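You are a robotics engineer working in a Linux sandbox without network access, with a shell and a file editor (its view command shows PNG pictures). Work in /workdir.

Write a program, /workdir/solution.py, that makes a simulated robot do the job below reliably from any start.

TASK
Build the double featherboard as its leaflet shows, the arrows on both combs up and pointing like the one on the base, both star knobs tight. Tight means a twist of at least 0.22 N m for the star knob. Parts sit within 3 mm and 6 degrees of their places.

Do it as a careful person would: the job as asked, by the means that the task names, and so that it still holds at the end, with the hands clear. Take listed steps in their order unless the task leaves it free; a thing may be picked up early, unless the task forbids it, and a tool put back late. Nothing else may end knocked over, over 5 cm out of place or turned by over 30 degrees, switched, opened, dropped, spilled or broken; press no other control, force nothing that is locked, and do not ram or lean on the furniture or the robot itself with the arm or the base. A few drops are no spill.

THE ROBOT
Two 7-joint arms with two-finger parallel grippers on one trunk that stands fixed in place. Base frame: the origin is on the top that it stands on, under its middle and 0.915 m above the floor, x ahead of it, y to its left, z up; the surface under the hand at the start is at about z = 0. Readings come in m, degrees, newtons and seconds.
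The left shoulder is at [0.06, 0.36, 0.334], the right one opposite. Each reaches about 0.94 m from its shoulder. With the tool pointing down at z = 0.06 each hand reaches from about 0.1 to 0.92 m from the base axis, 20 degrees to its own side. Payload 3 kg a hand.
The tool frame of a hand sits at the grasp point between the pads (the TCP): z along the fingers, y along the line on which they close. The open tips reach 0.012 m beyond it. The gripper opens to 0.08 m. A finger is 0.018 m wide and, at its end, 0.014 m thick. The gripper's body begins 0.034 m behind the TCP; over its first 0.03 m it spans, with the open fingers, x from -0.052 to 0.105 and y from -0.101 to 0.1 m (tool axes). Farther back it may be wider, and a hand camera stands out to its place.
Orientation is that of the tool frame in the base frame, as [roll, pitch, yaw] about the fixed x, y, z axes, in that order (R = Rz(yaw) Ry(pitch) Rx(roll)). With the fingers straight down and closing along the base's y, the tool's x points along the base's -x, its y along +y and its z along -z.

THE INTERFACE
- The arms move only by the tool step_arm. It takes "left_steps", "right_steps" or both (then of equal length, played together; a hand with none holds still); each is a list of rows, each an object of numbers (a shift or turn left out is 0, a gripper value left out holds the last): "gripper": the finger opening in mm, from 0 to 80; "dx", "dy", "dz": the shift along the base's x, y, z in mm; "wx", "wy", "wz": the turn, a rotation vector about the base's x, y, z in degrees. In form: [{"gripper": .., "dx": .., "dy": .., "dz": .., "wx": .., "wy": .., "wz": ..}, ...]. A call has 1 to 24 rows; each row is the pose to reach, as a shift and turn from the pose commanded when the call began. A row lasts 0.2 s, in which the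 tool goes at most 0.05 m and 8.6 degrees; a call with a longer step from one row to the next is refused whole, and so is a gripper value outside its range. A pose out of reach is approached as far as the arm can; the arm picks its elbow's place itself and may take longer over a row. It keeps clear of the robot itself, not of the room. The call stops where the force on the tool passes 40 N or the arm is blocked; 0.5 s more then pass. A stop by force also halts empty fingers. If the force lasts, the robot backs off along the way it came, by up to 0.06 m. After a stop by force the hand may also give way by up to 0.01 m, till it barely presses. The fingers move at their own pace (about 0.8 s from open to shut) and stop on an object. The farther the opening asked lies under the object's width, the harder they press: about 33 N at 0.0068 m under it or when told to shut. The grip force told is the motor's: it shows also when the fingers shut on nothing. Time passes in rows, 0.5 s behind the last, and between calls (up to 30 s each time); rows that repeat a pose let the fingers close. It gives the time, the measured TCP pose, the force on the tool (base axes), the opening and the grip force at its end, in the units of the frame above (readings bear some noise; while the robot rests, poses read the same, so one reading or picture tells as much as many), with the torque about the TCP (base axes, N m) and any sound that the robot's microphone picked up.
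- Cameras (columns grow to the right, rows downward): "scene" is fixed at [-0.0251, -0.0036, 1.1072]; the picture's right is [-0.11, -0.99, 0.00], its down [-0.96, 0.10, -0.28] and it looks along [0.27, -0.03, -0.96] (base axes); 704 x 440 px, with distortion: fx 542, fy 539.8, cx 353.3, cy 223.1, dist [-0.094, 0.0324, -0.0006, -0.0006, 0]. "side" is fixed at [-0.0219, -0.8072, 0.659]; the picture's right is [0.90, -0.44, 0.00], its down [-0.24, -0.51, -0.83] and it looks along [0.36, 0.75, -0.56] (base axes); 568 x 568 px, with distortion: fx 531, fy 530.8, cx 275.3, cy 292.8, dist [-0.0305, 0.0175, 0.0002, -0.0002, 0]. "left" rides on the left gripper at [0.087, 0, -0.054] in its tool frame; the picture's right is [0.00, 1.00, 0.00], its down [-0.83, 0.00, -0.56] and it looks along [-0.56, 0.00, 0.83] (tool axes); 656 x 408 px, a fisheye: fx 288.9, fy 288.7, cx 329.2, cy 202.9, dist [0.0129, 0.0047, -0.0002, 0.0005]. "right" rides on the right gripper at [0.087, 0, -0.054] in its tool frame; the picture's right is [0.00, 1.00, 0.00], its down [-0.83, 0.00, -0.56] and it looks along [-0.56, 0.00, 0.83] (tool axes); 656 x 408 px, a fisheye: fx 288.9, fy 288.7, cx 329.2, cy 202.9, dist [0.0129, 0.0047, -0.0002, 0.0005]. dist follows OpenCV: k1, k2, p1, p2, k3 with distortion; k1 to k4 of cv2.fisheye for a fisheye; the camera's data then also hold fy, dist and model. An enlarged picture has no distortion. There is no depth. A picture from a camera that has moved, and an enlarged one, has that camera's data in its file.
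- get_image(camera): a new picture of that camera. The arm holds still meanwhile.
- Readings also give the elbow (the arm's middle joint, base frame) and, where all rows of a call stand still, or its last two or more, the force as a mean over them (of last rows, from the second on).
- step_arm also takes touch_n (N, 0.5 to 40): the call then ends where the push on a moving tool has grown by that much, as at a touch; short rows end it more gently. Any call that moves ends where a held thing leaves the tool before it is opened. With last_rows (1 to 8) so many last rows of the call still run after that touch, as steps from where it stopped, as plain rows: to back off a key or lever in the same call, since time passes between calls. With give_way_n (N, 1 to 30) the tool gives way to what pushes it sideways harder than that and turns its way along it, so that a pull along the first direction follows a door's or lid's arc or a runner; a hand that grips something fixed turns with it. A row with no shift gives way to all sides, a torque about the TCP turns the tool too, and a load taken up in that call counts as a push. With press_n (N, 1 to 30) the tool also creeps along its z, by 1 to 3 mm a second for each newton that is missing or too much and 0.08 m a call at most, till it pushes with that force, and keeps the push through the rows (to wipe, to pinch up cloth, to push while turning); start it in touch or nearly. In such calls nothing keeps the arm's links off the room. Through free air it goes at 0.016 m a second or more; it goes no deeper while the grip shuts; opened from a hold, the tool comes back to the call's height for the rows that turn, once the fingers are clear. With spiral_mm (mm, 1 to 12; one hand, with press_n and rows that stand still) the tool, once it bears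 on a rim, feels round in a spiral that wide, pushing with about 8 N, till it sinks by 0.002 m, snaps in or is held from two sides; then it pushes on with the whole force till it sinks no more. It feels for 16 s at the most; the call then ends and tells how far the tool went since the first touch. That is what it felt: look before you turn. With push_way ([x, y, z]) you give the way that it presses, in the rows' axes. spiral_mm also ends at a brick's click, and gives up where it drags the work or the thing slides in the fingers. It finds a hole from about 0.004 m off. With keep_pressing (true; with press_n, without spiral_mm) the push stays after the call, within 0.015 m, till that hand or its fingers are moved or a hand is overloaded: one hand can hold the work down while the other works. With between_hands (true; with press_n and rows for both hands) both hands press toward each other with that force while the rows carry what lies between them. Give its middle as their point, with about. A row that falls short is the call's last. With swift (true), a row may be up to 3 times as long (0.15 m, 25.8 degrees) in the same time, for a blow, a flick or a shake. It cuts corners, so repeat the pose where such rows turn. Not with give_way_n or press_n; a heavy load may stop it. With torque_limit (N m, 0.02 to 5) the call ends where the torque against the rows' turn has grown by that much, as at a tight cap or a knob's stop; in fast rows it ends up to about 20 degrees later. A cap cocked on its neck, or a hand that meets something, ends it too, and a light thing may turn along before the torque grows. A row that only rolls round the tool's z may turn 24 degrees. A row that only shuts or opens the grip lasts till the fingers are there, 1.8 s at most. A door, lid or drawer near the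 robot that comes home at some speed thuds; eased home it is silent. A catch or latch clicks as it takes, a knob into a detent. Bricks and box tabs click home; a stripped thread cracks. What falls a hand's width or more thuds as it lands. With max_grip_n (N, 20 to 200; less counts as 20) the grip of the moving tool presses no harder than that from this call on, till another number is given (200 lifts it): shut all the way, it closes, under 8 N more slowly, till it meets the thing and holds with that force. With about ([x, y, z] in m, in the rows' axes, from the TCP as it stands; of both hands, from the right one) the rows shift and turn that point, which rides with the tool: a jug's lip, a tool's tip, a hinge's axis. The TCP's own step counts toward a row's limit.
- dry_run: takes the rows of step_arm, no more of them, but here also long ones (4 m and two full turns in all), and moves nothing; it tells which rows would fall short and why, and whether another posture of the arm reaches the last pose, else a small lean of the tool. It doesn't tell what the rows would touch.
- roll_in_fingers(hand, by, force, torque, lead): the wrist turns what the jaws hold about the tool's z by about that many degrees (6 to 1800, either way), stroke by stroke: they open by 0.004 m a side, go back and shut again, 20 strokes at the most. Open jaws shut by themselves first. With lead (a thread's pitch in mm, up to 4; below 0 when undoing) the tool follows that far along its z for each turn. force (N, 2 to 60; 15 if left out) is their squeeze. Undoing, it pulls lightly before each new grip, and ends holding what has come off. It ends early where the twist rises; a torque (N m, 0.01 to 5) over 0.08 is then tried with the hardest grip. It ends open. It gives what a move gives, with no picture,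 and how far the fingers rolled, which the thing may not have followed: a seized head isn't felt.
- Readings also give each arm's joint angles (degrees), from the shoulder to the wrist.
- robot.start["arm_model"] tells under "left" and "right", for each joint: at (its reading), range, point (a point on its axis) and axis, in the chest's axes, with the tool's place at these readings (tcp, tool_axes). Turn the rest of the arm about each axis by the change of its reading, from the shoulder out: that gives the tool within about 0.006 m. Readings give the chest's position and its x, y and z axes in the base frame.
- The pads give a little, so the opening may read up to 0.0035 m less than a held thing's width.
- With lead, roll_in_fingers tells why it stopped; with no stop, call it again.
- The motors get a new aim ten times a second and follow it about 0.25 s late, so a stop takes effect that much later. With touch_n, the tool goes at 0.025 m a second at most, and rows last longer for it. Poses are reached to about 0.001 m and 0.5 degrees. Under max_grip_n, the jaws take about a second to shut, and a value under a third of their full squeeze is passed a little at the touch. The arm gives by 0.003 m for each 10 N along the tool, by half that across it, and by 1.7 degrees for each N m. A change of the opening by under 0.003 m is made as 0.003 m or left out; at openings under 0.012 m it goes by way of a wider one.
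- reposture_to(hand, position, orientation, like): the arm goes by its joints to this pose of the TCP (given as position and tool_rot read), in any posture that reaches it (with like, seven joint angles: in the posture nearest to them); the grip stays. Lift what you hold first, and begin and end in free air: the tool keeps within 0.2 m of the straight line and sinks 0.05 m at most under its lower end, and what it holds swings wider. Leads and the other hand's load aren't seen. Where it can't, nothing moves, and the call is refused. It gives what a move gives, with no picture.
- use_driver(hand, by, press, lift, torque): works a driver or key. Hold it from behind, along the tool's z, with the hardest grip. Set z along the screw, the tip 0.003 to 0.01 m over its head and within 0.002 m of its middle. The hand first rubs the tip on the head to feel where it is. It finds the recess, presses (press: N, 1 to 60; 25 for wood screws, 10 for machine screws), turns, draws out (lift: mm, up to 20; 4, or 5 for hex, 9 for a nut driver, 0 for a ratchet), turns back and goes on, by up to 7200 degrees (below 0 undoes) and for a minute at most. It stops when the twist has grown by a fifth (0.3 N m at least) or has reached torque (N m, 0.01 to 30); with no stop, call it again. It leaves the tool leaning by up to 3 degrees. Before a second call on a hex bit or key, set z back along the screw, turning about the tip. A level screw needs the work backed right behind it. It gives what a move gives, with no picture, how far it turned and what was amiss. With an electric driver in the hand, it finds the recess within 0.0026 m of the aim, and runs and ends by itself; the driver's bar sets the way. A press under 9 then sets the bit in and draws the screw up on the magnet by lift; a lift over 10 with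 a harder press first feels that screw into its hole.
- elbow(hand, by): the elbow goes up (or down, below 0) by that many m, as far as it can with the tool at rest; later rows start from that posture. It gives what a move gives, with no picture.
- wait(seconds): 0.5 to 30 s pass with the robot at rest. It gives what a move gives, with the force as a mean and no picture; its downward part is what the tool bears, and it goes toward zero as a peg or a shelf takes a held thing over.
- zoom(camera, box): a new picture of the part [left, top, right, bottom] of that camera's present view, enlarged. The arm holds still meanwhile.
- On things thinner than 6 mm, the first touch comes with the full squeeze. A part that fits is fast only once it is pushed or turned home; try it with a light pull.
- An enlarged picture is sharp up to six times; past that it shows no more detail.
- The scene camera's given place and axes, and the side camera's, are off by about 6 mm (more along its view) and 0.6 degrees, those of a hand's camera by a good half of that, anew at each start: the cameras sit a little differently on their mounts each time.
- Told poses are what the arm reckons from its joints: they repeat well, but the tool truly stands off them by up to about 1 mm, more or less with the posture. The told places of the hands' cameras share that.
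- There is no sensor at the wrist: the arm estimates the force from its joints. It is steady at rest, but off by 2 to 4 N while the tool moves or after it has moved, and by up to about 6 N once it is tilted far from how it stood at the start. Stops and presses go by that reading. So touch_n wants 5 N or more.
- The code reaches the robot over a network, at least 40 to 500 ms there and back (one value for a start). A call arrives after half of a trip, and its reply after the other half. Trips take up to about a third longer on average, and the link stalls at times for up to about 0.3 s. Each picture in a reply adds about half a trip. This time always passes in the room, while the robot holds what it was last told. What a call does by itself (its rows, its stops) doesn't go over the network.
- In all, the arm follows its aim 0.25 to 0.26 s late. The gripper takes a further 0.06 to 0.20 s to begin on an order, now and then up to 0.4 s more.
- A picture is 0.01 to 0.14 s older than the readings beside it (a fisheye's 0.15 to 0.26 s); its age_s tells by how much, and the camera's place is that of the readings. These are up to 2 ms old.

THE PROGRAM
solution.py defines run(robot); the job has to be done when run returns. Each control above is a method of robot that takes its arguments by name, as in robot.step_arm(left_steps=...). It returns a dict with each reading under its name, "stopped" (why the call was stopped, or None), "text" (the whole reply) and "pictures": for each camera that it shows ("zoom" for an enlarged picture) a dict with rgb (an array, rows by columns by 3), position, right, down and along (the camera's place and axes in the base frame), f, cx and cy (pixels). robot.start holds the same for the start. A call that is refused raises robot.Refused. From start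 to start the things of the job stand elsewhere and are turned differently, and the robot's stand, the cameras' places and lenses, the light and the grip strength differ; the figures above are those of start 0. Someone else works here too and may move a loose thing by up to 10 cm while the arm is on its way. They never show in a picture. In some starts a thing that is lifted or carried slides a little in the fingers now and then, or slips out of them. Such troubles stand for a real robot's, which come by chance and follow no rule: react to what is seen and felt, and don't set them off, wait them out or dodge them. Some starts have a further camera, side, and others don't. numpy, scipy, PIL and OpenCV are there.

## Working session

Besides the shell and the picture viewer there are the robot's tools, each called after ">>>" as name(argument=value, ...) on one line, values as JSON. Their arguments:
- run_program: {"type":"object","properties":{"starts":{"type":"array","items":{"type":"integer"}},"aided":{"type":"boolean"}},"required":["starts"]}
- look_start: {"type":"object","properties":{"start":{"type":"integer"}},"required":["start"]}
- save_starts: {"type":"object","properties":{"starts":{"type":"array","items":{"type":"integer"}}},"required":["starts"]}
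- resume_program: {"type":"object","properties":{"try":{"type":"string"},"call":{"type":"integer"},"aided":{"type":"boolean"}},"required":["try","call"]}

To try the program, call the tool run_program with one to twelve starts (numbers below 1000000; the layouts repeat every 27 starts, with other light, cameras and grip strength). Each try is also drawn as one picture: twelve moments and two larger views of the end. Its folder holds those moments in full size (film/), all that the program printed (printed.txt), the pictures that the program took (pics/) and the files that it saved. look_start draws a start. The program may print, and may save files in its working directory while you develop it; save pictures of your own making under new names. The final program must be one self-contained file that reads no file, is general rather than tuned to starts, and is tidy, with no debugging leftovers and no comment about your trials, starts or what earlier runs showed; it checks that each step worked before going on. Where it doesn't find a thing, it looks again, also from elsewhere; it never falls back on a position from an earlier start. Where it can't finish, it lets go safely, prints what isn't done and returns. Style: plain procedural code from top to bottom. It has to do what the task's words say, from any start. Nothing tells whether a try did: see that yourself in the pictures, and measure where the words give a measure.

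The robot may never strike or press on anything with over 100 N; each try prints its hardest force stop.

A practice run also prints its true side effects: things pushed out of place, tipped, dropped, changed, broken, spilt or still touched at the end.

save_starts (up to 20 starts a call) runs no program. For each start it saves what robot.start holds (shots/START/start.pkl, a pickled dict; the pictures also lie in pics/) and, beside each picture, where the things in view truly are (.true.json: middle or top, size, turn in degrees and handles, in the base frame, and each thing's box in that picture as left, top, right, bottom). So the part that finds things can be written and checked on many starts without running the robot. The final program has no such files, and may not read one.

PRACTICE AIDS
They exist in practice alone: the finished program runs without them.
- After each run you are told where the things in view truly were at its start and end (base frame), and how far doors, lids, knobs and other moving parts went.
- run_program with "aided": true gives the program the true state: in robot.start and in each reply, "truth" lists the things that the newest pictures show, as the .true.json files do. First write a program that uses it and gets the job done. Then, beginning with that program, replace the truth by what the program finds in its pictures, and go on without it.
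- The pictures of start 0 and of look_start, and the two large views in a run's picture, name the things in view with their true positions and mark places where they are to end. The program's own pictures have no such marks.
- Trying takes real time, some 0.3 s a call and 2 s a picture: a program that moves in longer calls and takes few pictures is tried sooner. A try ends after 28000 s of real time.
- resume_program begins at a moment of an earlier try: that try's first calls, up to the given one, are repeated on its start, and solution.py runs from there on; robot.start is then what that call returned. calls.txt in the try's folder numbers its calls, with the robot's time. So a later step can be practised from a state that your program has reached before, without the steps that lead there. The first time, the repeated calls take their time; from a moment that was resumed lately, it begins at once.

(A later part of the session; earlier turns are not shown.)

```bash
cd /workdir; cat src/j_fit.py src/k_run.py
```

```text
# ---------------------------------------------------------------- fitting parts on the base

PITCH = 0.00125
TIGHT = 0.22


def locate_base(hand):
    """Measures anew where the base stands. Tells whether the hand's camera shows it about where it was."""
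    B, base = base_pose(), lying("base")[0]
    view = view_of(hand, apply(B, [-0.02, 0, 0.035]), 0.11)
    others = known(but=base) + [Record(kind=grip.kind, T=tool(holder) @ grip.T) for holder, grip in now.held.items() if grip]
    for yaw in (0, -10, 10):
        merit, T = fit_large(view, "base", B @ pose(axes=turn(UP, yaw)), others)
        dbg('base', hand, f'{merit:.2f}', 'at', T[:3, 3], 'moved', 1000 * (T[:3, 3] - B[:3, 3]), 'yaw', round(heading(T[:3, 0]), 1)); draw(view, [('base', T, others)], 'base')  #DBG
        if merit > FAIR["base"]:
            base.T = T
            return True
    return False


def sittings(place):
    """The poses in which a part may sit at its place. A comb that is not yet clamped droops on its feathers' side."""
    if place.kind == "knob":
        return [pose(place.spot + z * UP, turn(UP, spin)) for z in (0, 0.004, 0.008) for spin in range(0, 60, 12)]
    pivot = np.array([0.011, 0, TOP_COMB] if place.spot[2] >= TOP_COMB else [0.014, 0, PLATE])
    return [pose(pivot, turn([0, 1, 0], droop)) @ pose(place.spot - pivot) for droop in (0, 6, 12, 17)]


def inspect(hand, place):
    """Notes the part at a place as fitted if the hand's camera shows it sitting there. Tells whether it does.

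    One that is on its stud but sits badly is noted as a loose part, to be taken off again.
    """
    locate_base(hand)
    B, kind, guesses = base_pose(), place.kind, sittings(place)
    middle = middle_of(kind, B @ guesses[0])
    others = [thing for thing in known() if thing.kind != kind or np.linalg.norm(middle_of(kind, thing.T) - middle) > 0.014]
    view = view_of(hand, middle, SHAPES[kind].radius + 0.015)
    slack = {"comb": [5, 2, 1, 1, 4, 4], "knob": [0.7, 0.7, 4, 1, 1, 12]}.get(kind, [1.5, 1.5, 1, 3, 3, 1])
    fits = [refine([view], kind, B @ T, slack, B[:3, :3], searches=(12, 8, 5, 3, 2, 2), others=others) for T in guesses]
    merit, T = max(((support(view, kind, T, others), inverse(B) @ T) for T in fits), key=lambda fit: fit[0])
    off = T[:3, 3] - place.spot
    sits = merit > FAIR[kind] - 0.1 and np.hypot(*off[:2]) < 0.004 and -0.003 < off[2] < (0.011 if kind == "knob" else 0.006)
    if kind == "comb":
        sits &= abs(T[0, 3]) < 0.0025 and abs(heading(T[:3, 0])) < 3.5
    dbg('inspect', hand, place.name, f'{merit:.2f}', sits, 'off', 1000 * off, 'tilt', round(angle(T[:3, 2], UP), 1), 'yaw', round(heading(T[:3, 0]), 1)); draw(view, [(kind, B @ T, others)], 'inspect')  #DBG
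    if 'upper comb' in now.fitted and kind != 'comb': watch_comb(hand)  #DBG
    if sits or merit > FAIR[kind]:
        now.things = [thing for thing in now.things if any(thing is kept for kept in others)]
    if sits:
        now.fitted[place.name] = Record(kind=kind, T=T if kind == "knob" else pose(place.spot))
    elif merit > FAIR[kind] and place.name not in now.fitted:
        add_thing(kind, B @ T, 2.0)
    return sits


def held_on_base(hand):
    """The pose of the part in a hand, in the base's frame."""
    return inverse(base_pose()) @ tool(hand) @ now.held[hand].T


def yaw_of(hand):
    return heading(tool(hand)[:3, 1]) - 90


def windup(hand):
    """How far a hand that points down has to roll back to have the best room for half a turn clockwise."""
    return MIRROR[hand] * (joints(hand)[6] - (JOINT_LOW[6] + JOINT_HIGH[6]) / 2) + 90


def face_base(hand):
    """Rolls a hand that points down till its camera is on the robot's side, where the combs do not hide the base."""
    roll(hand, windup(hand) + (-yaw_of(hand) - windup(hand) + 260) % 360 - 260)


def thread_on_stud(hand, place, plan):
    """From the viewpoint, brings the part's hole over the stud and lowers it till the stud is in it. Tells whether it is."""
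    grip = now.held[hand]
    if grip.kind == "knob":
        roll(hand, windup(hand))
    seat = tool_for(grip, place, yaw_of(hand))
    at_tip = shifted(seat, (STUD_TOP - (THREAD_START if grip.kind == "knob" else place.spot[2])) * UP)
    glide(hand, shifted(at_tip, 0.022 * UP))
    glide(hand, shifted(at_tip, 0.005 * UP), stride=0.01, rest=2)
    dbg('over the stud', 1000 * (tool(hand)[:3, 3] - at_tip[:3, 3]))  #DBG
    lower(hand, 0.013, touch=7)
    dbg('lowered', 1000 * held_on_base(hand)[:3, 3], now.reply['stopped'])  #DBG
    for feeling in ({}, {"spiral_mm": 3}):
        if held_on_base(hand)[2, 3] > STUD_TOP - 0.003:
            play(hand, [{}] * 3, press_n=8, push_way=[0, 0, -1], **feeling)
            dbg('SPIRAL', feeling, 1000 * held_on_base(hand)[:3, 3], [l for l in now.reply['text'].split('\n') if 'since' in l], now.reply[hand + '_force'])  #DBG
    if held_on_base(hand)[2, 3] > STUD_TOP - 0.003 or grip.kind == "knob":
        return held_on_base(hand)[2, 3] <= STUD_TOP - 0.003
    goal = place.spot[2] + plan.drop
    for _ in range(3):
        if not lower(hand, held_on_base(hand)[2, 3] - goal - 0.005, touch=10, stride=0.004):
            break
    lower(hand, held_on_base(hand)[2, 3] - goal + 0.002, touch=6, stride=0.001)
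    dbg('seated', 1000 * held_on_base(hand)[:3, 3], 'goal', goal, now.reply['stopped'])  #DBG
    return held_on_base(hand)[2, 3] < goal + 0.005


def centre_comb(hand, place):
    """Shifts the comb in the hand along its slots till it sits as the leaflet shows."""
    for _ in range(2):
        locate_base(hand)
        look_at_held(hand)
        B, T = base_pose(), held_on_base(hand)
        off, askew = T[0, 3] - place.spot[0], heading(T[:3, 0])
        dbg('centre', 1000 * T[:3, 3], askew)  #DBG
        if abs(off) < 0.0008 and abs(askew) < 1:
            return
        at = B @ pose(T[:3, 3] - [off, 0, 0], turn(UP, -askew) @ T[:3, :3]) @ inverse(now.held[hand].T)
        glide(hand, shifted(tool(hand), 0.002 * UP))
        slide(hand, shifted(at, 0.002 * UP), stride=0.001, rest=1, touch_n=6)
        lower(hand, 0.003, touch=6, stride=0.001)


def stroke(hand, press, limit, **options):
    """Turns the knob in a hand clockwise by half a turn, following its thread. Tells whether it came to a stop."""
    angles = np.r_[0, 0, np.linspace(0, 180, 23)[1:]]
    rows = [{"wz": -float(a), "dz": -1000 * (press + PITCH * float(a) / 360)} for a in angles]
    return bool(play(hand, rows, torque_limit=limit, **options))


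def fit(hand, place, plan):
    """Puts the part in a hand on its place, lets go and looks at it."""
    grip, now.spot = now.held[hand], base_pose()[:3, 3]
    travel(hand, plan.posture)
    for _ in range(4):
        if not locate_base(hand):
            raise Trouble("the base is not where it was")
        look_at_held(hand)
        plan = plan_fitting(hand, grip, place, joints(hand))
        if plan is None:
            raise Trouble(f"the {grip.kind} cannot be fitted as it sits in the hand")
        dbg('fitting', hand, 'yaw', plan.yaw, 'drop', plan.drop, 'cost', round(plan.cost))  #DBG
        viewpoint = viewpoint_for(grip, place, tool_for(grip, place, plan.yaw))
        if is_near(hand, viewpoint, plan.posture):
            glide(hand, viewpoint)
            if thread_on_stud(hand, place, plan):
                break
            rise(hand, viewpoint[2, 3])
        travel(hand, plan.posture)
    else:
        raise Trouble(f"the {grip.kind} does not go onto the stud")
    if grip.kind == "comb":
        centre_comb(hand, place)
    if grip.kind == "knob":
        stroke(hand, 0.002, 0.6, about=(tool(hand)[:3, :3] @ grip.T[:3, 3]).tolist())
    release(hand, 0.016 if grip.kind == "knob" else 0.012)
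    rise(hand, viewpoint[2, 3] + 0.015)
    if grip.kind == "knob":
        face_base(hand)
    if not inspect(hand, place):
        raise Trouble(f"the {place.name} is not seen to sit in its place")


def wring(hand, idle):
    """Turns a knob on in small steps, pressing so that the base stays put.

    Tells whether the knob prised the fingers apart, which takes more twist than is asked, and whether the twist read high.
    """
    play(hand, [{"dz": -3.0}, {"dz": -6.0}, {"dz": -6.0}])
    twists, openings = [0.0] * 6, [opening(hand)]
    for _ in range(12):
        stopped = play(hand, [{"wz": -1.0}, {"wz": -2.0}, {"wz": -2.0}])
        twists.append(twist(hand) - idle)
        openings.append(opening(hand))
        prised = openings[-1] - min(openings) > 0.0007 and twists[-1] > TIGHT
        if prised or stopped or np.mean(twists[-4:]) > 3 * TIGHT:
            break
    dbg('wring', prised, (100 * np.array(twists[6:])).round().astype(int), (1e4 * np.array(openings)).round().astype(int), 'idle', round(idle, 2), 'force', now.reply[hand + '_force'], now.reply[hand + '_grasp_force'])  #DBG
    return prised, np.mean(twists[-4:]) > 2 * TIGHT


def screw_down(hand, place):
    """Turns a knob, grip by grip, till it comes to a stop, and then wrings it. Returns what the wringing tells."""
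    T = base_pose() @ now.fitted[place.name].T
    spot, flats, idle = T[:3, 3] + 0.021 * UP, heading(T[:3, 0]), []
    to_go, is_snug = now.fitted[place.name].T[2, 3] - place.spot[2], place.name in now.tight
    while True:
        back = windup(hand)
        roll(hand, back + (flats - yaw_of(hand) - back + 30) % 60 - 30)
        start = yaw_of(hand) + (flats - yaw_of(hand) + 30) % 60 - 30
        if not idle:
            glide(hand, pose(spot + 0.02 * UP, tool_axes(start)))
        if not feel_toward(hand, pose(spot, tool_axes(start))):
            raise Trouble(f"the fingers do not get round the {place.name}")
        idle.append(twist(hand))
        set_grip(hand, 0, force=20)
        if not 0.032 < opening(hand) < 0.042:
            raise Trouble(f"the fingers got no hold of the {place.name}")
        if is_snug:
            return wring(hand, np.mean(idle + [0]))
        is_snug = stroke(hand, 0.005, 0.65 if to_go > 0.0015 else 0.35) or to_go < -0.0012
        flats = yaw_of(hand)
        dbg('stroke', hand, round(start), round(flats), 'snug', is_snug, 'to go', round(1000 * to_go, 1), 'opening', opening(hand), 'twist', twist(hand), now.reply[hand + '_force'])  #DBG
        sunk = PITCH * ((start - flats + 90) % 360 - 90) / 360
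        spot, to_go, is_snug = spot - sunk * UP, to_go - sunk, is_snug or sunk < PITCH / 4
        set_grip(hand, 0.054)


def tighten(place):
    """Screws a knob that sits on its stud down, and notes it as tight if it proves so.

    It does if it prises the fingers apart, or if it turns the base along while that is pressed onto the board.
    """
    now.spot = base_pose()[:3, 3]
    above = pose(apply(base_pose(), place.spot + 0.065 * UP), tool_axes(0))
    options = [(best_posture(hand, [above, shifted(above, -0.045 * UP)], obstacles(), joints(hand)), hand) for hand in HANDS]
    options = [(found[0], hand, found[1]) for found, hand in options if found]
    if not options:
        raise Trouble(f"no hand reaches the {place.name}")
    _, hand, posture = min(options, key=lambda option: option[0])
    travel(hand, posture)
    set_grip(hand, 0.054)
    if not inspect(hand, place):
        raise Trouble(f"the {place.name} is not seen on its stud")
    before = base_pose()
    try:
        prised, reads_high = screw_down(hand, place)
    finally:
        set_grip(hand, 0.054)
        rise(hand, above[2, 3])
    face_base(hand)
    now.tight.discard(place.name)
    if not inspect(hand, place):
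        raise Trouble(f"the {place.name} is not seen on its stud")
    is_down = now.fitted[place.name].T[2, 3] < place.spot[2] + 0.002
    if is_down and (prised or reads_high and turn_between(before, base_pose()) > 3):
        now.tight.add(place.name)


# ---------------------------------------------------------------- the job

HALVES = {"left": (-0.025, 0.19, BOARD_TOP), "right": (-0.025, -0.25, BOARD_TOP)}


def begin(robot):
    now.robot, now.reply, now.random = robot, robot.start, np.random.default_rng(0)
    now.held, now.things, now.fitted, now.tight = dict.fromkeys(HANDS), [], {}, set()
    now.board, now.board_colour, now.spot, now.misses, now.failed_grasps = None, {}, None, [], []
    now.mount = {camera: np.eye(4) for camera in robot.start["pictures"]}
    now.first = {camera: label(picture, camera) for camera, picture in robot.start["pictures"].items()}
    now.seat = {hand: inverse(tool(hand)) @ camera_pose(now.first[hand]) for hand in HANDS}


def survey():
    """Finds the kit board, then looks over each half of it with the hand of that side."""
    calibrated = {hand: calibrate(hand, now.first[hand]) for hand in HANDS}
    now.board = find_board(now.first.values())
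    if now.board is None:
        for hand in HANDS:
            slide(hand, shifted(tool(hand), [0, -0.12 * MIRROR[hand], 0.08]), touch_n=10)
        now.board = find_board([photo(camera) for camera in now.first])
    if now.board is None:
        raise DeadEnd("the kit board is not to be seen")
    for hand, centre in HALVES.items():
        overlook([hand], apply(now.board, centre), 0.45)
        if not calibrated[hand]:
            calibrate(hand, photo(hand))
        scan(hand, apply(now.board, centre), 0.22)


def search(kind):
    """Looks over the bench, ever more closely and from other sides, till a part of this kind turns up."""
    wide = [(centre, 0.45, 0.22, 0, 0, False) for centre in HALVES.values()]
    outer = [((x, y, 0), 0.4, 0.2, 0, 0, False) for x, y in ((-0.2, 0), (-0.05, -0.5), (0, 0.45))]
    close = [((-0.02, y, BOARD_TOP), 0.33, 0.17, yaw, 15, True) for yaw in (60, -60) for y in (0, -0.28, 0.28)]
    for centre, distance, reach, yaw, slant, thorough in wide + outer + close:
        if lying(kind):
            return
        if (centre, distance, reach, yaw, slant, thorough) == close[0]:
            now.misses = []
        try:
            target = apply(now.board, centre)
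            scan(overlook(HANDS, target, distance, yaw, slant), target, reach, thorough)
        except Trouble as trouble:
            print("Looking on, as", trouble)
    if not lying(kind):
        raise DeadEnd(f"no {kind} is to be found")


def in_the_way_of(place):
    """The loose parts that lie where a part, or the fingers that bring it, have to go."""
    x, y, z = 1000 * place.spot
    space = mm_block(-42, 71, -80, 80, z + 1, z + 100) if place.kind == "comb" else mm_block(x - 38, x + 38, y - 38, y + 38, z + 1, z + 100)
    to_base = inverse(base_pose())
    return [thing for thing in now.things if thing.kind != "base"
            and distance_to_blocks(apply(to_base @ thing.T, SHAPES[thing.kind].edges[:, :3]), [space]).min() < 0.002]


def bring_part(place):
    """Picks up the part for a place and fits it. One that is in the way, or lies badly, is put down better instead."""
    search("base")
    if not in_the_way_of(place):
        search(place.kind)
    hand = pick_up((in_the_way_of(place) + lying(place.kind))[0], place)
    for _ in range(2):
        grip = now.held[hand]
        if grip.kind != place.kind or in_the_way_of(place):
            break
        plan = plan_fitting(hand, grip, place, joints(hand))
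        if plan:
            return fit(hand, place, plan)
        plan = plan_handover(hand, grip, place, joints(hand))
        if not plan:
            break
        hand = hand_over(hand, place, plan)
    put_down(hand)


def free_hands():
    """Lifts the hands clear of the work and puts down what they hold."""
    for hand in sorted(HANDS, key=lambda hand: now.held[hand] is not None):
        if not now.held[hand] and opening(hand) < 0.03:
            set_grip(hand, 0.03)
        if tool(hand)[2, 2] > -0.5 and not now.held[hand]:
            slide(hand, backed(tool(hand), 0.05), touch_n=10)
        rise(hand, 0.135)
        if now.held[hand]:
            put_down(hand)


def take_stock(place):
    """After some trouble: frees the hands and looks at what lies where it happened."""
    target = np.r_[now.spot[:2], BOARD_TOP]
    free_hands()
    scan(overlook(HANDS, target, 0.38), target, 0.19)
    search("base")
    if np.linalg.norm(base_pose()[:3, 3] - target) < 0.2:
        inspect(overlook(HANDS, apply(base_pose(), place.spot), 0.24, slant=25), place)


def is_done(place):
    return place.name in (now.tight if place.kind == "knob" else now.fitted)


def work_at(place):
    """Works at a place till it is done, taking stock after each trouble."""
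    troubled = False
    for _ in range(24):
        try:
            if troubled:
                take_stock(place)
            elif place.name in now.fitted:
                tighten(place)
            else:
                bring_part(place)
            troubled = False
        except Trouble as trouble:
            print(f"At the {place.name}: {trouble}")
            troubled = True
        if is_done(place) and not troubled:
            return
    raise DeadEnd(f"the {place.name} kept going wrong")


def finish():
    """Leaves both hands empty and clear of the work."""
    for hand in HANDS if now.board is not None else ():
        try:
            free_hands()
            park(hand)
        except Trouble as trouble:
            print("While clearing the hands:", trouble)


def run(robot):
    begin(robot)
    knobs = [place for place in PLACES if place.kind == "knob"]
    try:
        survey()
        for place in PLACES:
            work_at(place)
        # Tightening the second knob may have eased the first.
        work_at(knobs[0])
    except (Trouble, DeadEnd) as reason:
        print("Stopping:", reason)
    finish()
    undone = [f"the {place.name} is not fitted" for place in PLACES if place.name not in now.fitted]
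    undone += [f"the {place.name} is not tight" for place in knobs if place.name not in now.tight]
    print("Not done: " + ", ".join(undone) if undone else "The featherboard is built and both knobs are tight.")
```

```bash
cd /workdir; ls runs | tail -8; python3 brief.py 028 | grep -v ' watch ' | cut -c1-330 | head -60; ls runs/028*/ | head -80
```

```text
024_start60
025_start57
026_start57
027_start57
028_start57
029_start58
029_start76
029_start79
== 028_start57
0 0 -48 r 0.129 the arm would meet the robot's body mine [-0.007] 139
0 0 -35 r 0.153 the arm would meet the robot's body mine [-0.003] 90
none 0 0 -22
0 180 35 r 0.126 joint 4, 7 at its end (1 is at the shoulder) mine [-0.01] 12
none 0 180 22
0 0 -62 r 0.103 the arm would meet the robot's body mine [-0.033] 144
25 0 -48 r 0.132 the arm would meet the robot's body mine [-0.005] 133
25 0 -35 r 0.155 the arm would meet the robot's body mine [-0.001] 97
none 25 0 -22
25 180 35 r 0.124 joint 4, 7 at its end (1 is at the shoulder) mine [-0.012] 10
none 25 180 22
25 0 -62 r 0.106 the arm would meet the robot's body mine [-0.03] 138
skip -35 0 -48 the right arm has no room where it is to go
skip -35 0 -35 the right arm has no room where it is to go
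none -35 0 -22
skip -35 180 35 the right arm has no room where it is to go
none -35 180 22
skip -35 0 -62 the right arm has no room where it is to go
calls.txt
film
film.png
printed.txt
solution.py
```

```bash
cd /workdir; cat exp/p2.py; cat exp/sub.py; cat exp/ld.py; cat exp/p1.sh; ls exp shots | head -120
```

```text
from p1 import *
def story(i,kind,n=0):
    world(i)
    places=[p for p in PLACES]
    ths=sorted([t for t in now.things if t.kind==kind],key=lambda t:-10.0*(angle(t.T[:3,2],UP)>8)+t.T[2,3])
    th=ths[n]; place=[p for p in PLACES if p.kind==kind][1]
    for p in PLACES[:PLACES.index(place)]:
        now.fitted[p.name]=Record(kind=p.kind,T=pose(p.spot))
        forget([t for t in now.things if t.kind==p.kind and t is not th][0])
    print(i,'board',now.board[:2,3],kind,middle_of(kind,th.T),th.T[:3,2])
    for rnd in range(5):
        t=time.time()
        try: pl=plan_picking(th,place)
        except Trouble as e: print('  FAIL',e); return th
        print(f"  {pl.hand} {pl.sequel.__name__} lean {angle(pl.at[:3,2],-UP):.0f} z {pl.at[:3,2]} g{pl.grip.cost:.0f} c{pl.cost:.0f} {time.time()-t:.1f}s")
        forget(th)
        if pl.sequel is not plan_setting_down: return
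        for rest,slack in [(rest, 18) for rest in RESTS[kind]] + [(0, 180)]:
            sd=plan_setting_down(pl.hand,pl.grip,rest,pl.posture,slack)
            if sd: break
        R=right_way_up(th.kind,sd.T)[:3,:3]
        if rest==0 or rest==180: R=upright(R@np.diag([1,1,1] if R[2,2]>0 else [1,-1,-1]))@np.diag([1,1,1] if R[2,2]>0 else [1,-1,-1])
        else: z=unit(R[:,2]*[1,1,0]); R=turn(np.cross(R[:,2],z)+1e-9,angle(R[:,2],z))@R
        th=add_thing(th.kind,lay(th.kind,R,np.r_[middle_of(th.kind,sd.T)[:2],0.012]),2)
        print('   -> rest',rest,middle_of(kind,th.T),th.T[:3,2])
if __name__=='__main__':
    for a in sys.argv[1:]:
        i,k=a.split(':'); story(int(i),{'s':'spacer','k':'knob','w':'washer'}[k])
def sub(f,a,b,n=1):
    f='/workdir/src/'+f
    s=open(f).read(); assert s.count(a)>=1,(f,a); assert n!=1 or s.count(a)==1,(f,a,s.count(a)); open(f,'w').write(s.replace(a,b))
def between(f,a,b,new):
    f='/workdir/src/'+f
    s=open(f).read(); assert s.count(a)==1,(f,a,s.count(a)); i=s.index(a); j=s.index(b,i) if b else len(s); open(f,'w').write(s[:i]+new+s[j:])
import sys,pickle,glob,numpy as np,cv2
sys.path.insert(0,'/workdir')
import core
from core import *
np.set_printoptions(precision=2,suppress=True,linewidth=200)
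def load(f):
    d=pickle.load(open(f,'rb'))
    now.mount=d['mount']; now.board=d['board']; now.things=d['things']; now.fitted=d['fitted']; now.held=d['held']; now.board_colour=d['colour']; now.reply=d['reply']; now.misses=[]; now.failed_grasps=[]
    d['view']=make_view(d['picture'],d['centre'],d['reach'],d['grain'])
    return d
def show(view,items):
    im=np.clip(255*(view.image/np.percentile(view.image,99.5))**0.8,0,255).astype(np.uint8)[:,:,::-1].copy()
    for kind,T,others in items:
        for u in visible_edges(view,kind,T,others)[1]: cv2.circle(im,tuple(u.round().astype(int)),1,(0,0,255),-1)
    return im
export OMP_NUM_THREADS=1 OPENBLAS_NUM_THREADS=1
python3 p1.py 0 > p1a.txt & python3 p1.py 1 > p1b.txt; wait
cat p1a.txt p1b.txt | sort -n | python3 -c "
import sys,re
for l in sys.stdin:
    h,*r=l.strip().split(' ',2); parts=r[1].split(' | ')
    s=' | '.join(re.sub(r' [\d.]+s$','',p) for p in parts if 'FAIL' in p or not re.match(r'.:.f l(\d|10|11) g\d\d? c(-?\d\d?|[123]\d\d) ',p) and not re.match(r'c:.h l\d+ g\d\d? ',p))
    if s: print(h,r[0],s)"
exp:
_x.py
b1.py
b2.py
b3.py
b4.py
collect1.py
common.py
e1.py
fing.py
fing2.py
fing3.py
fing4.py
fing5.py
ld.py
p1.py
p1.sh
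p1a.txt
p1b.txt
p2.py
phys1.py
phys2.py
phys2lib.py
rows.pkl
rows0.pkl
rows1.pkl
s1.py
s2.py
s3.py
s4.py
s5.py
s6.py
sub.py
sv.py
t1.py
t2.py

shots:
0
1
10
11
12
13
14
15
16
17
18
19
2
20
21
22
23
24
25
26
3
4
5
6
7
8
9
```

```bash
cd /workdir; python3 brief.py 029_start76 | grep -v ' watch ' | cut -c1-330 | head -60; ls runs/029_start76/ | head -80; cat exp/p1.py
```

```text
== 029_start76
[4] scan left [0.331 0.19 0.012] [(comb,[415,236,27],179,0.56),(comb,[285,236,26],2,0.77),(base,[288,1,28],0,0.54)]
[26] scan right [ 0.3357 -0.2497 0.012 ] [(comb,[415,236,27],179,0.56),(comb,[285,236,26],2,0.77),(base,[288,1,28],0,0.54),(spacer,[184,-356,11],90,0.52),(knob,[286,-402,18],90,0.46),(spacer,[416,-248,22],9,0.9),(washer,[359,-234,21],0,0.85),(washer,[268,-234,21],0,0.94),(knob,[190,-160,12],2,0.65)]
[64] base right 0.54 at [ 0.3101 -0.0006 0.0107] moved [-0.7 -2.1 -1. ] yaw -0.5
[70] STOP step_arm stopped in row 5 (right hand): the held thing left the tool; the commanded pose is now the measured one
At the lower comb: a comb slipped out of the right hand
[77] scan right [ 0.3243 -0.001 0.012 ] [(comb,[415,236,27],179,0.56),(spacer,[184,-356,11],90,0.52),(knob,[286,-402,18],90,0.46),(spacer,[416,-248,22],9,0.9),(washer,[359,-234,21],0,0.85),(washer,[268,-234,21],0,0.94),(base,[286,0,28],0,0.56),(comb,[351,-1,18],0,0.81),(knob,[190,-161,12],2,0.66)]
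[93] inspect right lower comb 0.07 False off [ 0.9 -0.1 1.7] tilt 7.1 yaw -0.1
At the lower comb: no hand can take the comb at [ 0.337 -0.001 0.011]
[98] scan right [ 0.351 -0.0011 0.012 ] [(comb,[415,236,27],179,0.56),(spacer,[184,-356,11],90,0.52),(knob,[286,-402,18],90,0.46),(spacer,[416,-248,22],9,0.9),(washer,[359,-234,21],0,0.85),(washer,[268,-234,21],0,0.94),(base,[285,1,26],0,0.65),(comb,[351,-1,19],0,0.79),(knob,[190,-161,12],2,0.68)]
[116] inspect right lower comb 0.08 False off [ 0.8 -0.2 1.7] tilt 7.2 yaw -0.1
[244] plan left spacer plan_setting_down lean 28 yaw -178 cost 159 632
[256] hover left spacer 0.56 then 0.56 colour True at [ 0.1855 -0.3574 0.0105] moved [ 1.3 -1.8 -0.6] tilt 90
[270] put down left spacer tilt 15 at [ 0.3323 -0.319 0.0245] lean 48
[300] hover right spacer 0.88 then 0.87 colour True at [ 0.334 -0.3173 0.022 ] moved [ 1.5 1.5 -6.4] tilt 0
[341] SPIRAL {} [ 0.2 -45.4 72.6] [] [-2.6, -1.3, -0.8]
At the upper comb: no hand can take the comb at [ 0.336 -0.001 0.012]
[359] scan left [ 0.3509 -0.0012 0.012 ] [(knob,[286,-402,18],90,0.46),(washer,[359,-234,21],0,0.85),(washer,[268,-234,21],0,0.94),(base,[287,0,28],0,0.6),(comb,[353,-1,18],1,0.53),(knob,[193,-161,12],3,0.58)]
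[380] inspect left upper comb 0.08 False off [-0.3 0.4 4.2] tilt 20.0 yaw 0.1
At the upper comb: no hand can take the comb at [ 0.338 -0.001 0.011]
[384] scan left [ 0.3527 -0.0008 0.012 ] [(knob,[286,-402,18],90,0.46),(washer,[359,-234,21],0,0.85),(washer,[268,-234,21],0,0.94),(base,[287,0,28],0,0.6),(comb,[352,-1,18],1,0.53),(knob,[193,-161,12],3,0.59)]
[406] inspect left upper comb 0.10 False off [-0.3 0.6 4.1] tilt 20.0 yaw 0.4
At the upper comb: no hand can take the comb at [ 0.338 -0.001 0.011]
[411] scan left [ 0.3524 -0.0011 0.012 ] [(knob,[286,-402,18],90,0.46),(washer,[359,-234,21],0,0.85),(washer,[268,-234,21],0,0.94),(base,[287,0,28],0,0.6),(knob,[193,-161,12],2,0.6)]
[440] inspect left upper comb 0.07 False off [-0.5 0.2 1. ] tilt 5.1 yaw 0.4
[445] scan left [0.3335 0.191 0.012 ] [(knob,[286,-402,18],90,0.46),(washer,[359,-234,21],0,0.85),(washer,[268,-234,21],0,0.94),(knob,[193,-161,12],2,0.6),(base,[288,2,28],0,0.5),(comb,[354,-2,14],1,0.52)]
At the upper comb: no hand can take the comb at [ 0.339 -0.002 0.007]
[484] scan left [ 0.3536 -0.0019 0.012 ] [(knob,[286,-402,18],90,0.46),(washer,[359,-234,21],0,0.85),(washer,[268,-234,21],0,0.94),(base,[287,0,28],0,0.6),(comb,[352,-1,18],1,0.53),(knob,[193,-161,12],3,0.6)]
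[507] inspect left upper comb 0.08 False off [-0.4 0.3 4.2] tilt 20.1 yaw -0.0
At the upper comb: no hand can take the comb at [ 0.338 -0.001 0.011]
[511] scan left [ 0.3524 -0.0011 0.012 ] [(knob,[286,-402,18],90,0.46),(washer,[359,-234,21],0,0.85),(washer,[268,-234,21],0,0.94),(base,[287,0,28],0,0.61),(knob,[193,-161,12],3,0.63)]
[540] inspect left upper comb 0.10 False off [-0.3022 0.3291 -0.5412] tilt 1.8 yaw 0.6
[545] scan left [0.3335 0.191 0.012 ] [(knob,[286,-402,18],90,0.46),(washer,[359,-234,21],0,0.85),(washer,[268,-234,21],0,0.94),(knob,[193,-161,12],3,0.63),(base,[288,1,28],0,0.51),(comb,[353,-2,15],1,0.51)]
At the upper comb: no hand can take the comb at [ 0.339 -0.002 0.008]
[581] scan left [ 0.3534 -0.0019 0.012 ] [(knob,[286,-402,18],90,0.46),(washer,[359,-234,21],0,0.85),(washer,[268,-234,21],0,0.94),(base,[287,0,28],0,0.56),(comb,[353,-1,18],1,0.53),(knob,[193,-161,12],3,0.59)]
[602] inspect left upper comb 0.10 False off [ 0.1 0. -0.8] tilt 3.1 yaw 0.6
At the upper comb: no hand can take the comb at [ 0.338 -0.001 0.011]
[607] scan left [ 0.3525 -0.001 0.012 ] [(knob,[286,-402,18],90,0.46),(washer,[359,-234,21],0,0.85),(washer,[268,-234,21],0,0.94),(base,[287,0,28],0,0.6),(comb,[353,-1,18],1,0.52),(knob,[193,-161,12],3,0.61)]
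[626] inspect left upper comb 0.08 False off [-0.2952 0.0882 -0.5247] tilt 1.7 yaw 0.3
At the upper comb: no hand can take the comb at [ 0.338 -0.001 0.011]
[630] scan left [ 0.3526 -0.0008 0.012 ] [(knob,[286,-402,18],90,0.46),(washer,[359,-234,21],0,0.85),(washer,[268,-234,21],0,0.94),(base,[287,0,28],0,0.57),(knob,[193,-161,12],3,0.62)]
[655] inspect left upper comb 0.09 False off [-0.2 0.3 4.2] tilt 19.9 yaw 0.0
[659] scan left [0.3335 0.191 0.012 ] [(knob,[286,-402,18],90,0.46),(washer,[359,-234,21],0,0.85),(washer,[268,-234,21],0,0.94),(knob,[193,-161,12],3,0.62),(base,[288,1,28],0,0.53),(comb,[355,1,24],3,0.51)]
At the upper comb: no hand can take the comb at [0.341 0.001 0.016]
[692] scan left [0.3554 0.0011 0.012 ] [(knob,[286,-402,18],90,0.46),(washer,[359,-234,21],0,0.85),(washer,[268,-234,21],0,0.94),(base,[287,0,28],0,0.62),(comb,[352,-1,18],1,0.54),(knob,[193,-161,12],3,0.61)]
[713] inspect left upper comb 0.08 False off [-0.7 0.3 1.1] tilt 5.7 yaw 0.3
At the upper comb: no hand can take the comb at [ 0.338 -0.001 0.011]
[718] scan left [ 0.3525 -0.001 0.012 ] [(knob,[286,-402,18],90,0.46),(washer,[359,-234,21],0,0.85),(washer,[268,-234,21],0,0.94),(base,[287,0,28],0,0.6),(comb,[353,-1,18],1,0.52),(knob,[193,-161,12],3,0.62)]
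[738] inspect left upper comb 0.09 False off [-0.2 0.3 4.2] tilt 20.0 yaw 0.1
At the upper comb: no hand can take the comb at [ 0.338 -0.001 0.011]
[743] scan left [ 0.3525 -0.0009 0.012 ] [(knob,[286,-402,18],90,0.46),(washer,[359,-234,21],0,0.85),(washer,[268,-234,21],0,0.94),(base,[287,0,28],0,0.6),(knob,[193,-161,12],3,0.62)]
[768] inspect left upper comb 0.08 False off [-0.6 0. 1. ] tilt 5.0 yaw 0.4
[772] scan left [0.3335 0.191 0.012 ] [(knob,[286,-402,18],90,0.46),(washer,[359,-234,21],0,0.85),(washer,[268,-234,21],0,0.94),(knob,[193,-161,12],3,0.62),(base,[288,1,28],0,0.52),(comb,[354,-2,15],1,0.5)]
At the upper comb: no hand can take the comb at [ 0.339 -0.002 0.008]
[806] scan left [ 0.3536 -0.0018 0.012 ] [(knob,[286,-402,18],90,0.46),(washer,[359,-234,21],0,0.85),(washer,[268,-234,21],0,0.94),(base,[287,0,28],0,0.59),(comb,[353,-1,18],1,0.54),(knob,[193,-161,12],2,0.61)]
[829] inspect left upper comb 0.08 False off [-0.115 0.0013 -0.6084] tilt 2.0 yaw 1.0
Stopping: the upper comb kept going wrong
Not done: the upper comb is not fitted, the first washer is not fitted, the second washer is not fitted, the first knob is not fitted, the second knob is not fitted, the first knob is not tight, the s
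calls.txt
film
film.png
pics
printed.txt
solution.py
v001_47_hover.jpg
v001_47_hover.pkl
v002_64_base.jpg
v002_64_base.pkl
v003_64_held.jpg
v003_64_held.pkl
v004_93_base.jpg
v004_93_base.pkl
v005_93_inspect.jpg
v005_93_inspect.pkl
v006_116_base.jpg
v006_116_base.pkl
v007_116_inspect.jpg
v007_116_inspect.pkl
v008_126_hover.jpg
v008_126_hover.pkl
v009_155_held.jpg
v009_155_held.pkl
v010_177_base.jpg
v010_177_base.pkl
v011_177_held.jpg
v011_177_held.pkl
v012_194_base.jpg
v012_194_base.pkl
v013_194_held.jpg
v013_194_held.pkl
v014_199_base.jpg
v014_199_base.pkl
v015_199_inspect.jpg
v015_199_inspect.pkl
v016_206_hover.jpg
v016_206_hover.pkl
v017_224_base.jpg
v017_224_base.pkl
v018_224_held.jpg
v018_224_held.pkl
v019_244_base.jpg
v019_244_base.pkl
v020_244_inspect.jpg
v020_244_inspect.pkl
v021_256_hover.jpg
v021_256_hover.pkl
v022_270_held.jpg
v022_270_held.pkl
v023_300_hover.jpg
v023_300_hover.pkl
v024_312_hover.jpg
v024_312_hover.pkl
v025_331_base.jpg
v025_331_base.pkl
v026_331_held.jpg
v026_331_held.pkl
v027_350_base.jpg
v027_350_base.pkl
v028_350_inspect.jpg
v028_350_inspect.pkl
v029_380_base.jpg
v029_380_base.pkl
v030_380_inspect.jpg
v030_380_inspect.pkl
v031_406_base.jpg
v031_406_base.pkl
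v032_406_inspect.jpg
v032_406_inspect.pkl
v033_440_base.jpg
v033_440_base.pkl
v034_440_inspect.jpg
v034_440_inspect.pkl
v035_507_base.jpg
v035_507_base.pkl
v036_507_inspect.jpg
v036_507_inspect.pkl
v037_540_base.jpg
v037_540_base.pkl
import sys; sys.path.insert(0,'/workdir')
from core import *
import core
from lib import *
import time
np.set_printoptions(precision=3,suppress=True,linewidth=160)
def world(i):
    st=load_start(i); now.reply=st; now.random=np.random.default_rng(0); now.held=dict.fromkeys(HANDS); now.fitted={}; now.misses=[]; now.failed_grasps=[]; now.things=[]
    b=true_board(i); now.board=pose([b[0],b[1],0]); add_thing('base',pose([b[0]-0.05,b[1],0.012]),1)
    add_thing('comb',pose([b[0]-0.075-0.0145,b[1]+0.234,0.02]),1); add_thing('comb',pose([b[0]+0.055+0.0145,b[1]+0.234,0.034],turn([0,1,0],180)),1)
    for p in true_parts(i):
        k=p['kind']
        if k in SMALL:
            t=p['tilt'] if p['tilt']>8 else 0
            if t in (0,180): R=turn(UP,p['yaw']+90)@turn([0,1,0],t)
            else: R=turn(UP,p['yaw']+(0 if k=='spacer' else KY))@turn([0,1,0],t)@turn(UP,30)
            z=0.02 if k=='washer' else (0.012 if p['centre'][2]>0.02 else 0)
            add_thing(k,lay(k,R,np.r_[p['centre'][:2],z]),1)
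KY=90
if __name__=='__main__':
  for i in range(int(sys.argv[1]),27,2):
    world(i); out=[]; t0=time.time()
    for n,place in enumerate(PLACES):
        for rnd in range(4):
            th=lying(place.kind)[0]; t=time.time()
            try: pl=plan_picking(th,place)
            except Trouble as e: out.append('FAIL '+str(e)); forget(th); break
            lean=angle(pl.at[:3,2],-UP)
            out.append(f"{place.kind[0]}:{pl.hand[0]}{pl.sequel.__name__[5]} l{lean:.0f} g{pl.grip.cost:.0f} c{pl.cost:.0f} {time.time()-t:.1f}s")
            forget(th)
            if pl.sequel is plan_setting_down:
                for rest in RESTS[th.kind]:
                    sd=plan_setting_down(pl.hand,pl.grip,rest,pl.posture)
                    if sd: break
                R=right_way_up(th.kind,sd.T)[:3,:3]
                if rest==0: R=upright(R)
                add_thing(th.kind,lay(th.kind,R,np.r_[middle_of(th.kind,sd.T)[:2],0.012]),2)
            else: break
        now.fitted[place.name]=Record(kind=place.kind,T=pose(place.spot))
    print(i,round(time.time()-t0),' | '.join(out),flush=True)
```

View /workdir/runs/029_start76/film.png

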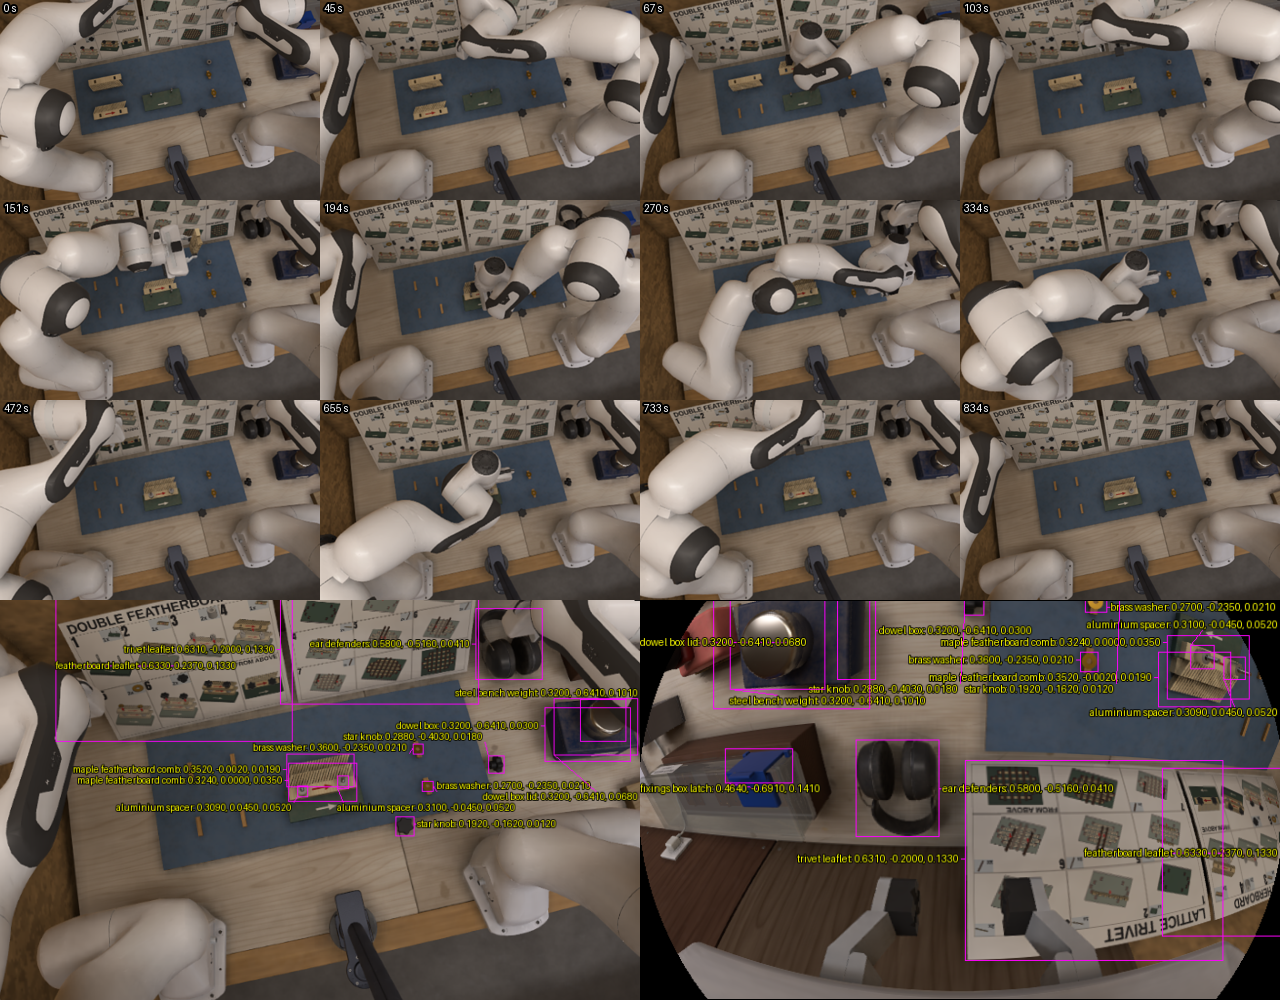

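```bash
cd /workdir; for f in runs/*/printed.txt; do n=$(grep -c -i 'left the tool\|slipped' $f); [ $n -gt 0 ] && { echo "== $f"; grep -i -B1 -A2 'left the tool' $f | cut -c1-230 | head -24; }; done 2>/dev/null | head -90
```

```text
== runs/009_start0/printed.txt
0.0 [ -41.    15.    48.9  154.   144.6  -19.5 -139.3] the right arm refuses a posture: it found no way there; nothing moved
0.5 [-19.445    6.4965  49.529  154.9762  74.0985   2.9387 -45.15  ] stopped (right hand): the held thing left the tool; the commanded pose is now the measured one
ok 1 [  2.11    -2.0069  50.158  155.9523   3.597   25.3775  49.    ] [  4.7  -1.9  47.5 156.1   2.9  25.1  49.6]
ok 0.5 [-19.445    6.4965  49.529  154.9762  74.0985   2.9387 -45.15  ] [-20.9   6.5  51.  155.1  73.6   2.9 -44.9]
== runs/012_start0/printed.txt
closed right t 38.6 None [0.4501, -0.34, 0.0292] [-180.0, 0.1, 179.9] F [0.2, -0.9, 0.2] T [0.03, -0.24, 0.05] open 0.0211 33.0
lifted right t 40.1 stopped in row 3 (right hand): the held thing left the tool; the commanded pose is now the measured one [0.4498, -0.3397, 0.0795] [179.9, -0.3, -179.7] F [-0.5, -0.1, 0.6] T [-0.1, -0.23, -0.1] open 0.0 25.6
   inhand spacer0 [-0.3044  0.0002 -0.3139] [-0.0013 -0.0104 -0.    ] (np.float64(0.04157446909920454), 14)
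top right t 44.9 None [0.3117, 0.0449, 0.1134] [179.9, 0.0, -180.0] F [0.1, -0.4, 0.3] T [-0.01, -0.14, 0.14] open 0.0 25.7
== runs/022_start29/printed.txt
[685] put down right washer tilt 0 at [ 0.3589 -0.1608  0.013 ] lean 0
[694] STOP reposture_to stopped (right hand): the held thing left the tool; the commanded pose is now the measured one
At the second washer: a washer slipped out of the right hand
[699] scan right [ 0.3626 -0.1796  0.012 ] [('base', [286, 0, 28], 0, 0.63), ('knob', [303, -287, 24], 1, 0.62), ('knob', [418, -236, 24], 2, 0.59), ('washer', [375, -169, 13], 0, 0.95)]
--
[1015] put down right washer tilt 0 at [ 0.3589 -0.1608  0.0131] lean 0
[1020] STOP reposture_to stopped (right hand): the held thing left the tool; the commanded pose is now the measured one
At the second washer: a washer slipped out of the right hand
[1033] scan left [ 0.2721 -0.0788  0.012 ] [('knob', [303, -287, 24], 1, 0.62), ('base', [286, -1, 28], 0, 0.58), ('washer', [272, -80, 29], 0, 0.96), ('knob', [418, -236, 24], 0, 0.56)]
== runs/022_start54/printed.txt
[966] grasp left washer True opening 0.0221 off [ 0.6 -0.1 -0.9]
[967] STOP step_arm stopped in row 2 (left hand): the held thing left the tool; the commanded pose is now the measured one
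At the second washer: a washer slipped out of the left hand
[973] scan left [0.3796 0.0531 0.012 ] [('knob', [402, -158, 24], 2, 0.68), ('knob', [212, -207, 24], 0, 0.76), ('base', [281, 35, 28], 0, 0.48), ('washer', [381, 51, 13], 0, 0.9)]
--
[1000] grasp left washer True opening 0.0221 off [ 0.1  0.2 -1. ]
[1001] STOP step_arm stopped in row 2 (left hand): the held thing left the tool; the commanded pose is now the measured one
At the second washer: a washer slipped out of the left hand
[1007] scan left [0.3804 0.0507 0.012 ] [('knob', [402, -158, 24], 2, 0.68), ('knob', [212, -207, 24], 0, 0.76), ('washer', [380, 51, 13], 0, 0.89)]
--
[1069] grasp left washer True opening 0.0221 off [ 0.0879 -0.1722 -0.482 ]
[1070] STOP step_arm stopped in row 2 (left hand): the held thing left the tool; the commanded pose is now the measured one
At the second washer: a washer slipped out of the left hand
[1076] scan left [0.3782 0.0517 0.012 ] [('knob', [402, -158, 24], 2, 0.68), ('knob', [212, -207, 24], 0, 0.76), ('washer', [379, 51, 13], 0, 0.9)]
== runs/024_start57/printed.txt
[51] grasp right comb True opening 0.055 off [-0.1 -0.2 12.2]
[52] STOP step_arm stopped in row 2 (right hand): the held thing left the tool; the commanded pose is now the measured one
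At the lower comb: a comb slipped out of the right hand
[61] scan left [0.2351 0.2847 0.012 ] [('base', [234, 49, 28], 0, 0.48), ('knob', [262, -371, 18], 89, 0.49), ('washer', [306, -186, 21], 0, 0.81), ('spacer', [328, -82, 22], 3, 0.71), ('knob', [380, -24, 24], 1, 0.56), ('washer',
== runs/024_start60/printed.txt
[94] grasp left spacer True opening 0.021 off [-0.3322  0.088   0.0064]
[98] STOP reposture_to stopped (left hand): the held thing left the tool; the commanded pose is now the measured one
At the first spacer: a spacer slipped out of the left hand
[104] scan left [0.3833 0.0852 0.012 ] [('spacer', [335, -404, 11], 89, 0.52), ('knob', [241, -317, 24], 1, 0.74), ('knob', [431, -274, 24], 3, 0.52), ('washer', [360, -235, 21], 0, 0.81), ('washer', [270, -235, 21], 0, 0.95), ('c
== runs/029_start76/printed.txt
[64] fitting right yaw 0 drop 0.002 cost -16
[70] STOP step_arm stopped in row 5 (right hand): the held thing left the tool; the commanded pose is now the measured one
At the lower comb: a comb slipped out of the right hand
[77] scan right [ 0.3243 -0.001   0.012 ] [('comb', [415, 236, 27], 179, 0.56), ('spacer', [184, -356, 11], 90, 0.52), ('knob', [286, -402, 18], 90, 0.46), ('spacer', [416, -248, 22], 9, 0.9), ('washer', [359, -234, 21], 0, 0.85),
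```

```bash
cd /workdir; grep -n -B6 -A3 'fell short' runs/029_start58/printed.txt | cut -c1-260 | head -40; head -c 600 runs/029_start58/calls.txt
```

```text
150-[743] stroke right -156 23 snug False to go 2.5 opening 0.0357 twist -0.01 [-4.2, -5.2, 10.6]
151-[755] stroke right -157 23 snug False to go 1.9 opening 0.0357 twist 0.03 [-0.2, -1.1, 10.8]
152-[768] stroke right -157 23 snug False to go 1.3 opening 0.0357 twist -0.05 [4.3, 0.7, 8.7]
153-[780] STOP step_arm stopped in row 18 (right hand): the torque grew by the amount asked; the commanded pose is now the measured one
154-[780] stroke right -157 78 snug True to go 0.6 opening 0.0357 twist 0.15 [-1.0, -1.2, 0.1]
155-[800] wring False [ -5  -4  -4  -1  -1   6  -1   4  -2   1  -8 -10] [357 357 357 357 357 357 357 357 357 357 357 357 357] idle -0.01 force [-4.5, -0.7, 12.2] 18.4
156:At the second knob: the arm fell short
157-[809] scan left [0.2596 0.1004 0.012 ] [('base', [238, 100, 28], 0, 0.68)]
158-[828] base right 0.61 at [0.2598 0.1009 0.0116] moved [-1.2  0.5 -0.4] yaw -0.2
159-[828] inspect right second knob 0.57 True off [-0.0901  0.4415 -0.0098] tilt 0.1 yaw -5.4
1 3.7 s reposture_to
2 5.4 s reposture_to
3 5.4 s get_image
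4 7.7 s zoom
5 10.6 s zoom
6 12.3 s zoom
7 13.1 s zoom
8 13.4 s zoom
9 15.2 s zoom
10 20.4 s zoom
11 25.7 s reposture_to
12 27.9 s reposture_to
13 28.0 s get_image
14 28.1 s zoom
15 31.0 s zoom
16 33.0 s zoom
17 36.9 s zoom
18 48.1 s reposture_to
19 48.2 s zoom
20 52.1 s step_arm
21 52.9 s step_arm
22 54.0 s step_arm
23 56.6 s step_arm
24 57.7 s step_arm
25 58.7 s step_arm
26 60.2 s step_arm
27 60.3 s zoom
28 63.0 s reposture_to
29 65.2 s reposture_to
30 66.3 s step_arm
31 68.3 s step_arm
32 71.9 s step_arm
33 72.9 s step_arm
34 73.9 
```

```bash
cd /workdir; for r in 029_start79 029_start58 027_start57 023_start56; do echo == $r; grep -h ' watch \| centre \|upper comb' runs/$r/printed.txt | cut -c1-130; done; ls runs
```

```text
== 029_start79
[86] centre [ 0.3 -0.1 16. ] 0.4207679692291925
[239] centre [-1.6  0.  49.6] -0.02647735130765397
[243] inspect right upper comb 0.68 True off [-0.5 -0.1  3.6] tilt 17.6 yaw -0.0
[284] watch 0.65 [-1.6 -0.3  0.5] tilt 3.2 yaw 0.0
[314] watch 0.61 [-2.  -0.6 -0.5] tilt 0.5 yaw 0.2
[358] watch 0.66 [-2.  -0.5 -0.2] tilt 0.1 yaw 0.1
[362] watch 0.68 [-2.2 -0.6 -0.1] tilt 0.2 yaw 0.3
[541] watch 0.72 [-1.8 -0.5 -0.8] tilt 0.6 yaw 0.4
[546] watch 0.67 [-1.8 -0.3 -0.6] tilt 0.5 yaw 0.3
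[587] watch 0.67 [-2.2 -0.5 -0.3] tilt 0.5 yaw 0.4
[664] watch 0.62 [-1.4 -0.8 -0.6] tilt 0.5 yaw 0.4
[668] watch 0.65 [-1.9 -1.  -0.5] tilt 0.5 yaw -0.0
[835] watch 0.67 [-1.8 -0.9 -0.7] tilt 0.4 yaw 0.3
[838] watch 0.64 [-1.9  0.  -0.5] tilt 0.6 yaw 0.3
[856] watch 0.64 [-2.2 -0.2 -0.5] tilt 0.6 yaw 0.6
== 029_start58
[150] centre [-0.4  0.3 16.2] 0.0501718961943377
[307] centre [-2.6 -0.7 49.8] 0.2999119621622499
[312] centre [-1.1 -0.6 49.7] 0.22481384624897605
[316] inspect left upper comb 0.72 True off [ 0.2 -0.9  2.9] tilt 16.1 yaw -0.0
[349] watch 0.62 [-0.8 -0.6  3.2] tilt 15.7 yaw -0.3
[384] watch 0.65 [-0.2  0.9  1.7] tilt 9.8 yaw -0.5
[427] watch 0.63 [-0.2  1.1  2. ] tilt 12.2 yaw -0.5
[431] watch 0.71 [-0.2  1.1  2. ] tilt 12.2 yaw -0.3
[596] watch 0.73 [ 0.8  1.1 -0.3] tilt 0.4 yaw -0.9
[637] watch 0.67 [ 0.8  0.4 -0.3] tilt 0.8 yaw -1.1
[641] watch 0.71 [ 1.   0.7 -0.1] tilt 0.7 yaw -0.8
[828] watch 0.73 [ 1.   0.9 -0.3] tilt 0.8 yaw -0.8
[833] watch 0.71 [ 0.8  0.7 -0.1] tilt 0.7 yaw -0.8
[862] watch 0.69 [ 0.8  1.  -0.4] tilt 0.6 yaw -1.0
[865] watch 0.71 [ 0.8  0.8 -0.2] tilt 0.7 yaw -0.7
[885] watch 0.71 [ 1.   0.9 -0.1] tilt 0.7 yaw -0.9
== 027_start57
== 023_start56
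[63] centre [-0.5  0.5 15.8] -0.03229730374459286
[199] centre [-0.9  0.4 49.5] 0.00020694045648052275
[203] inspect right upper comb 0.71 True off [0.2 0.3 2.7] tilt 16.2 yaw -0.1
003_start0
004_start0
005_start0
006_start0
007_start0
008_start0
009_start0
010_start0
011_start0
012_start0
013_start27
014_start27
015_start27
016_start27
017_start27
018_start27
019_start28
019_start30
019_start37
020_start33
020_start35
020_start36
020_start38
020_start40
020_start43
020_start44
020_start49
020_start50
020_start52
021_start27
022_start29
022_start54
023_start56
024_start57
024_start60
025_start57
026_start57
027_start57
028_start57
029_start58
029_start76
029_start79
```

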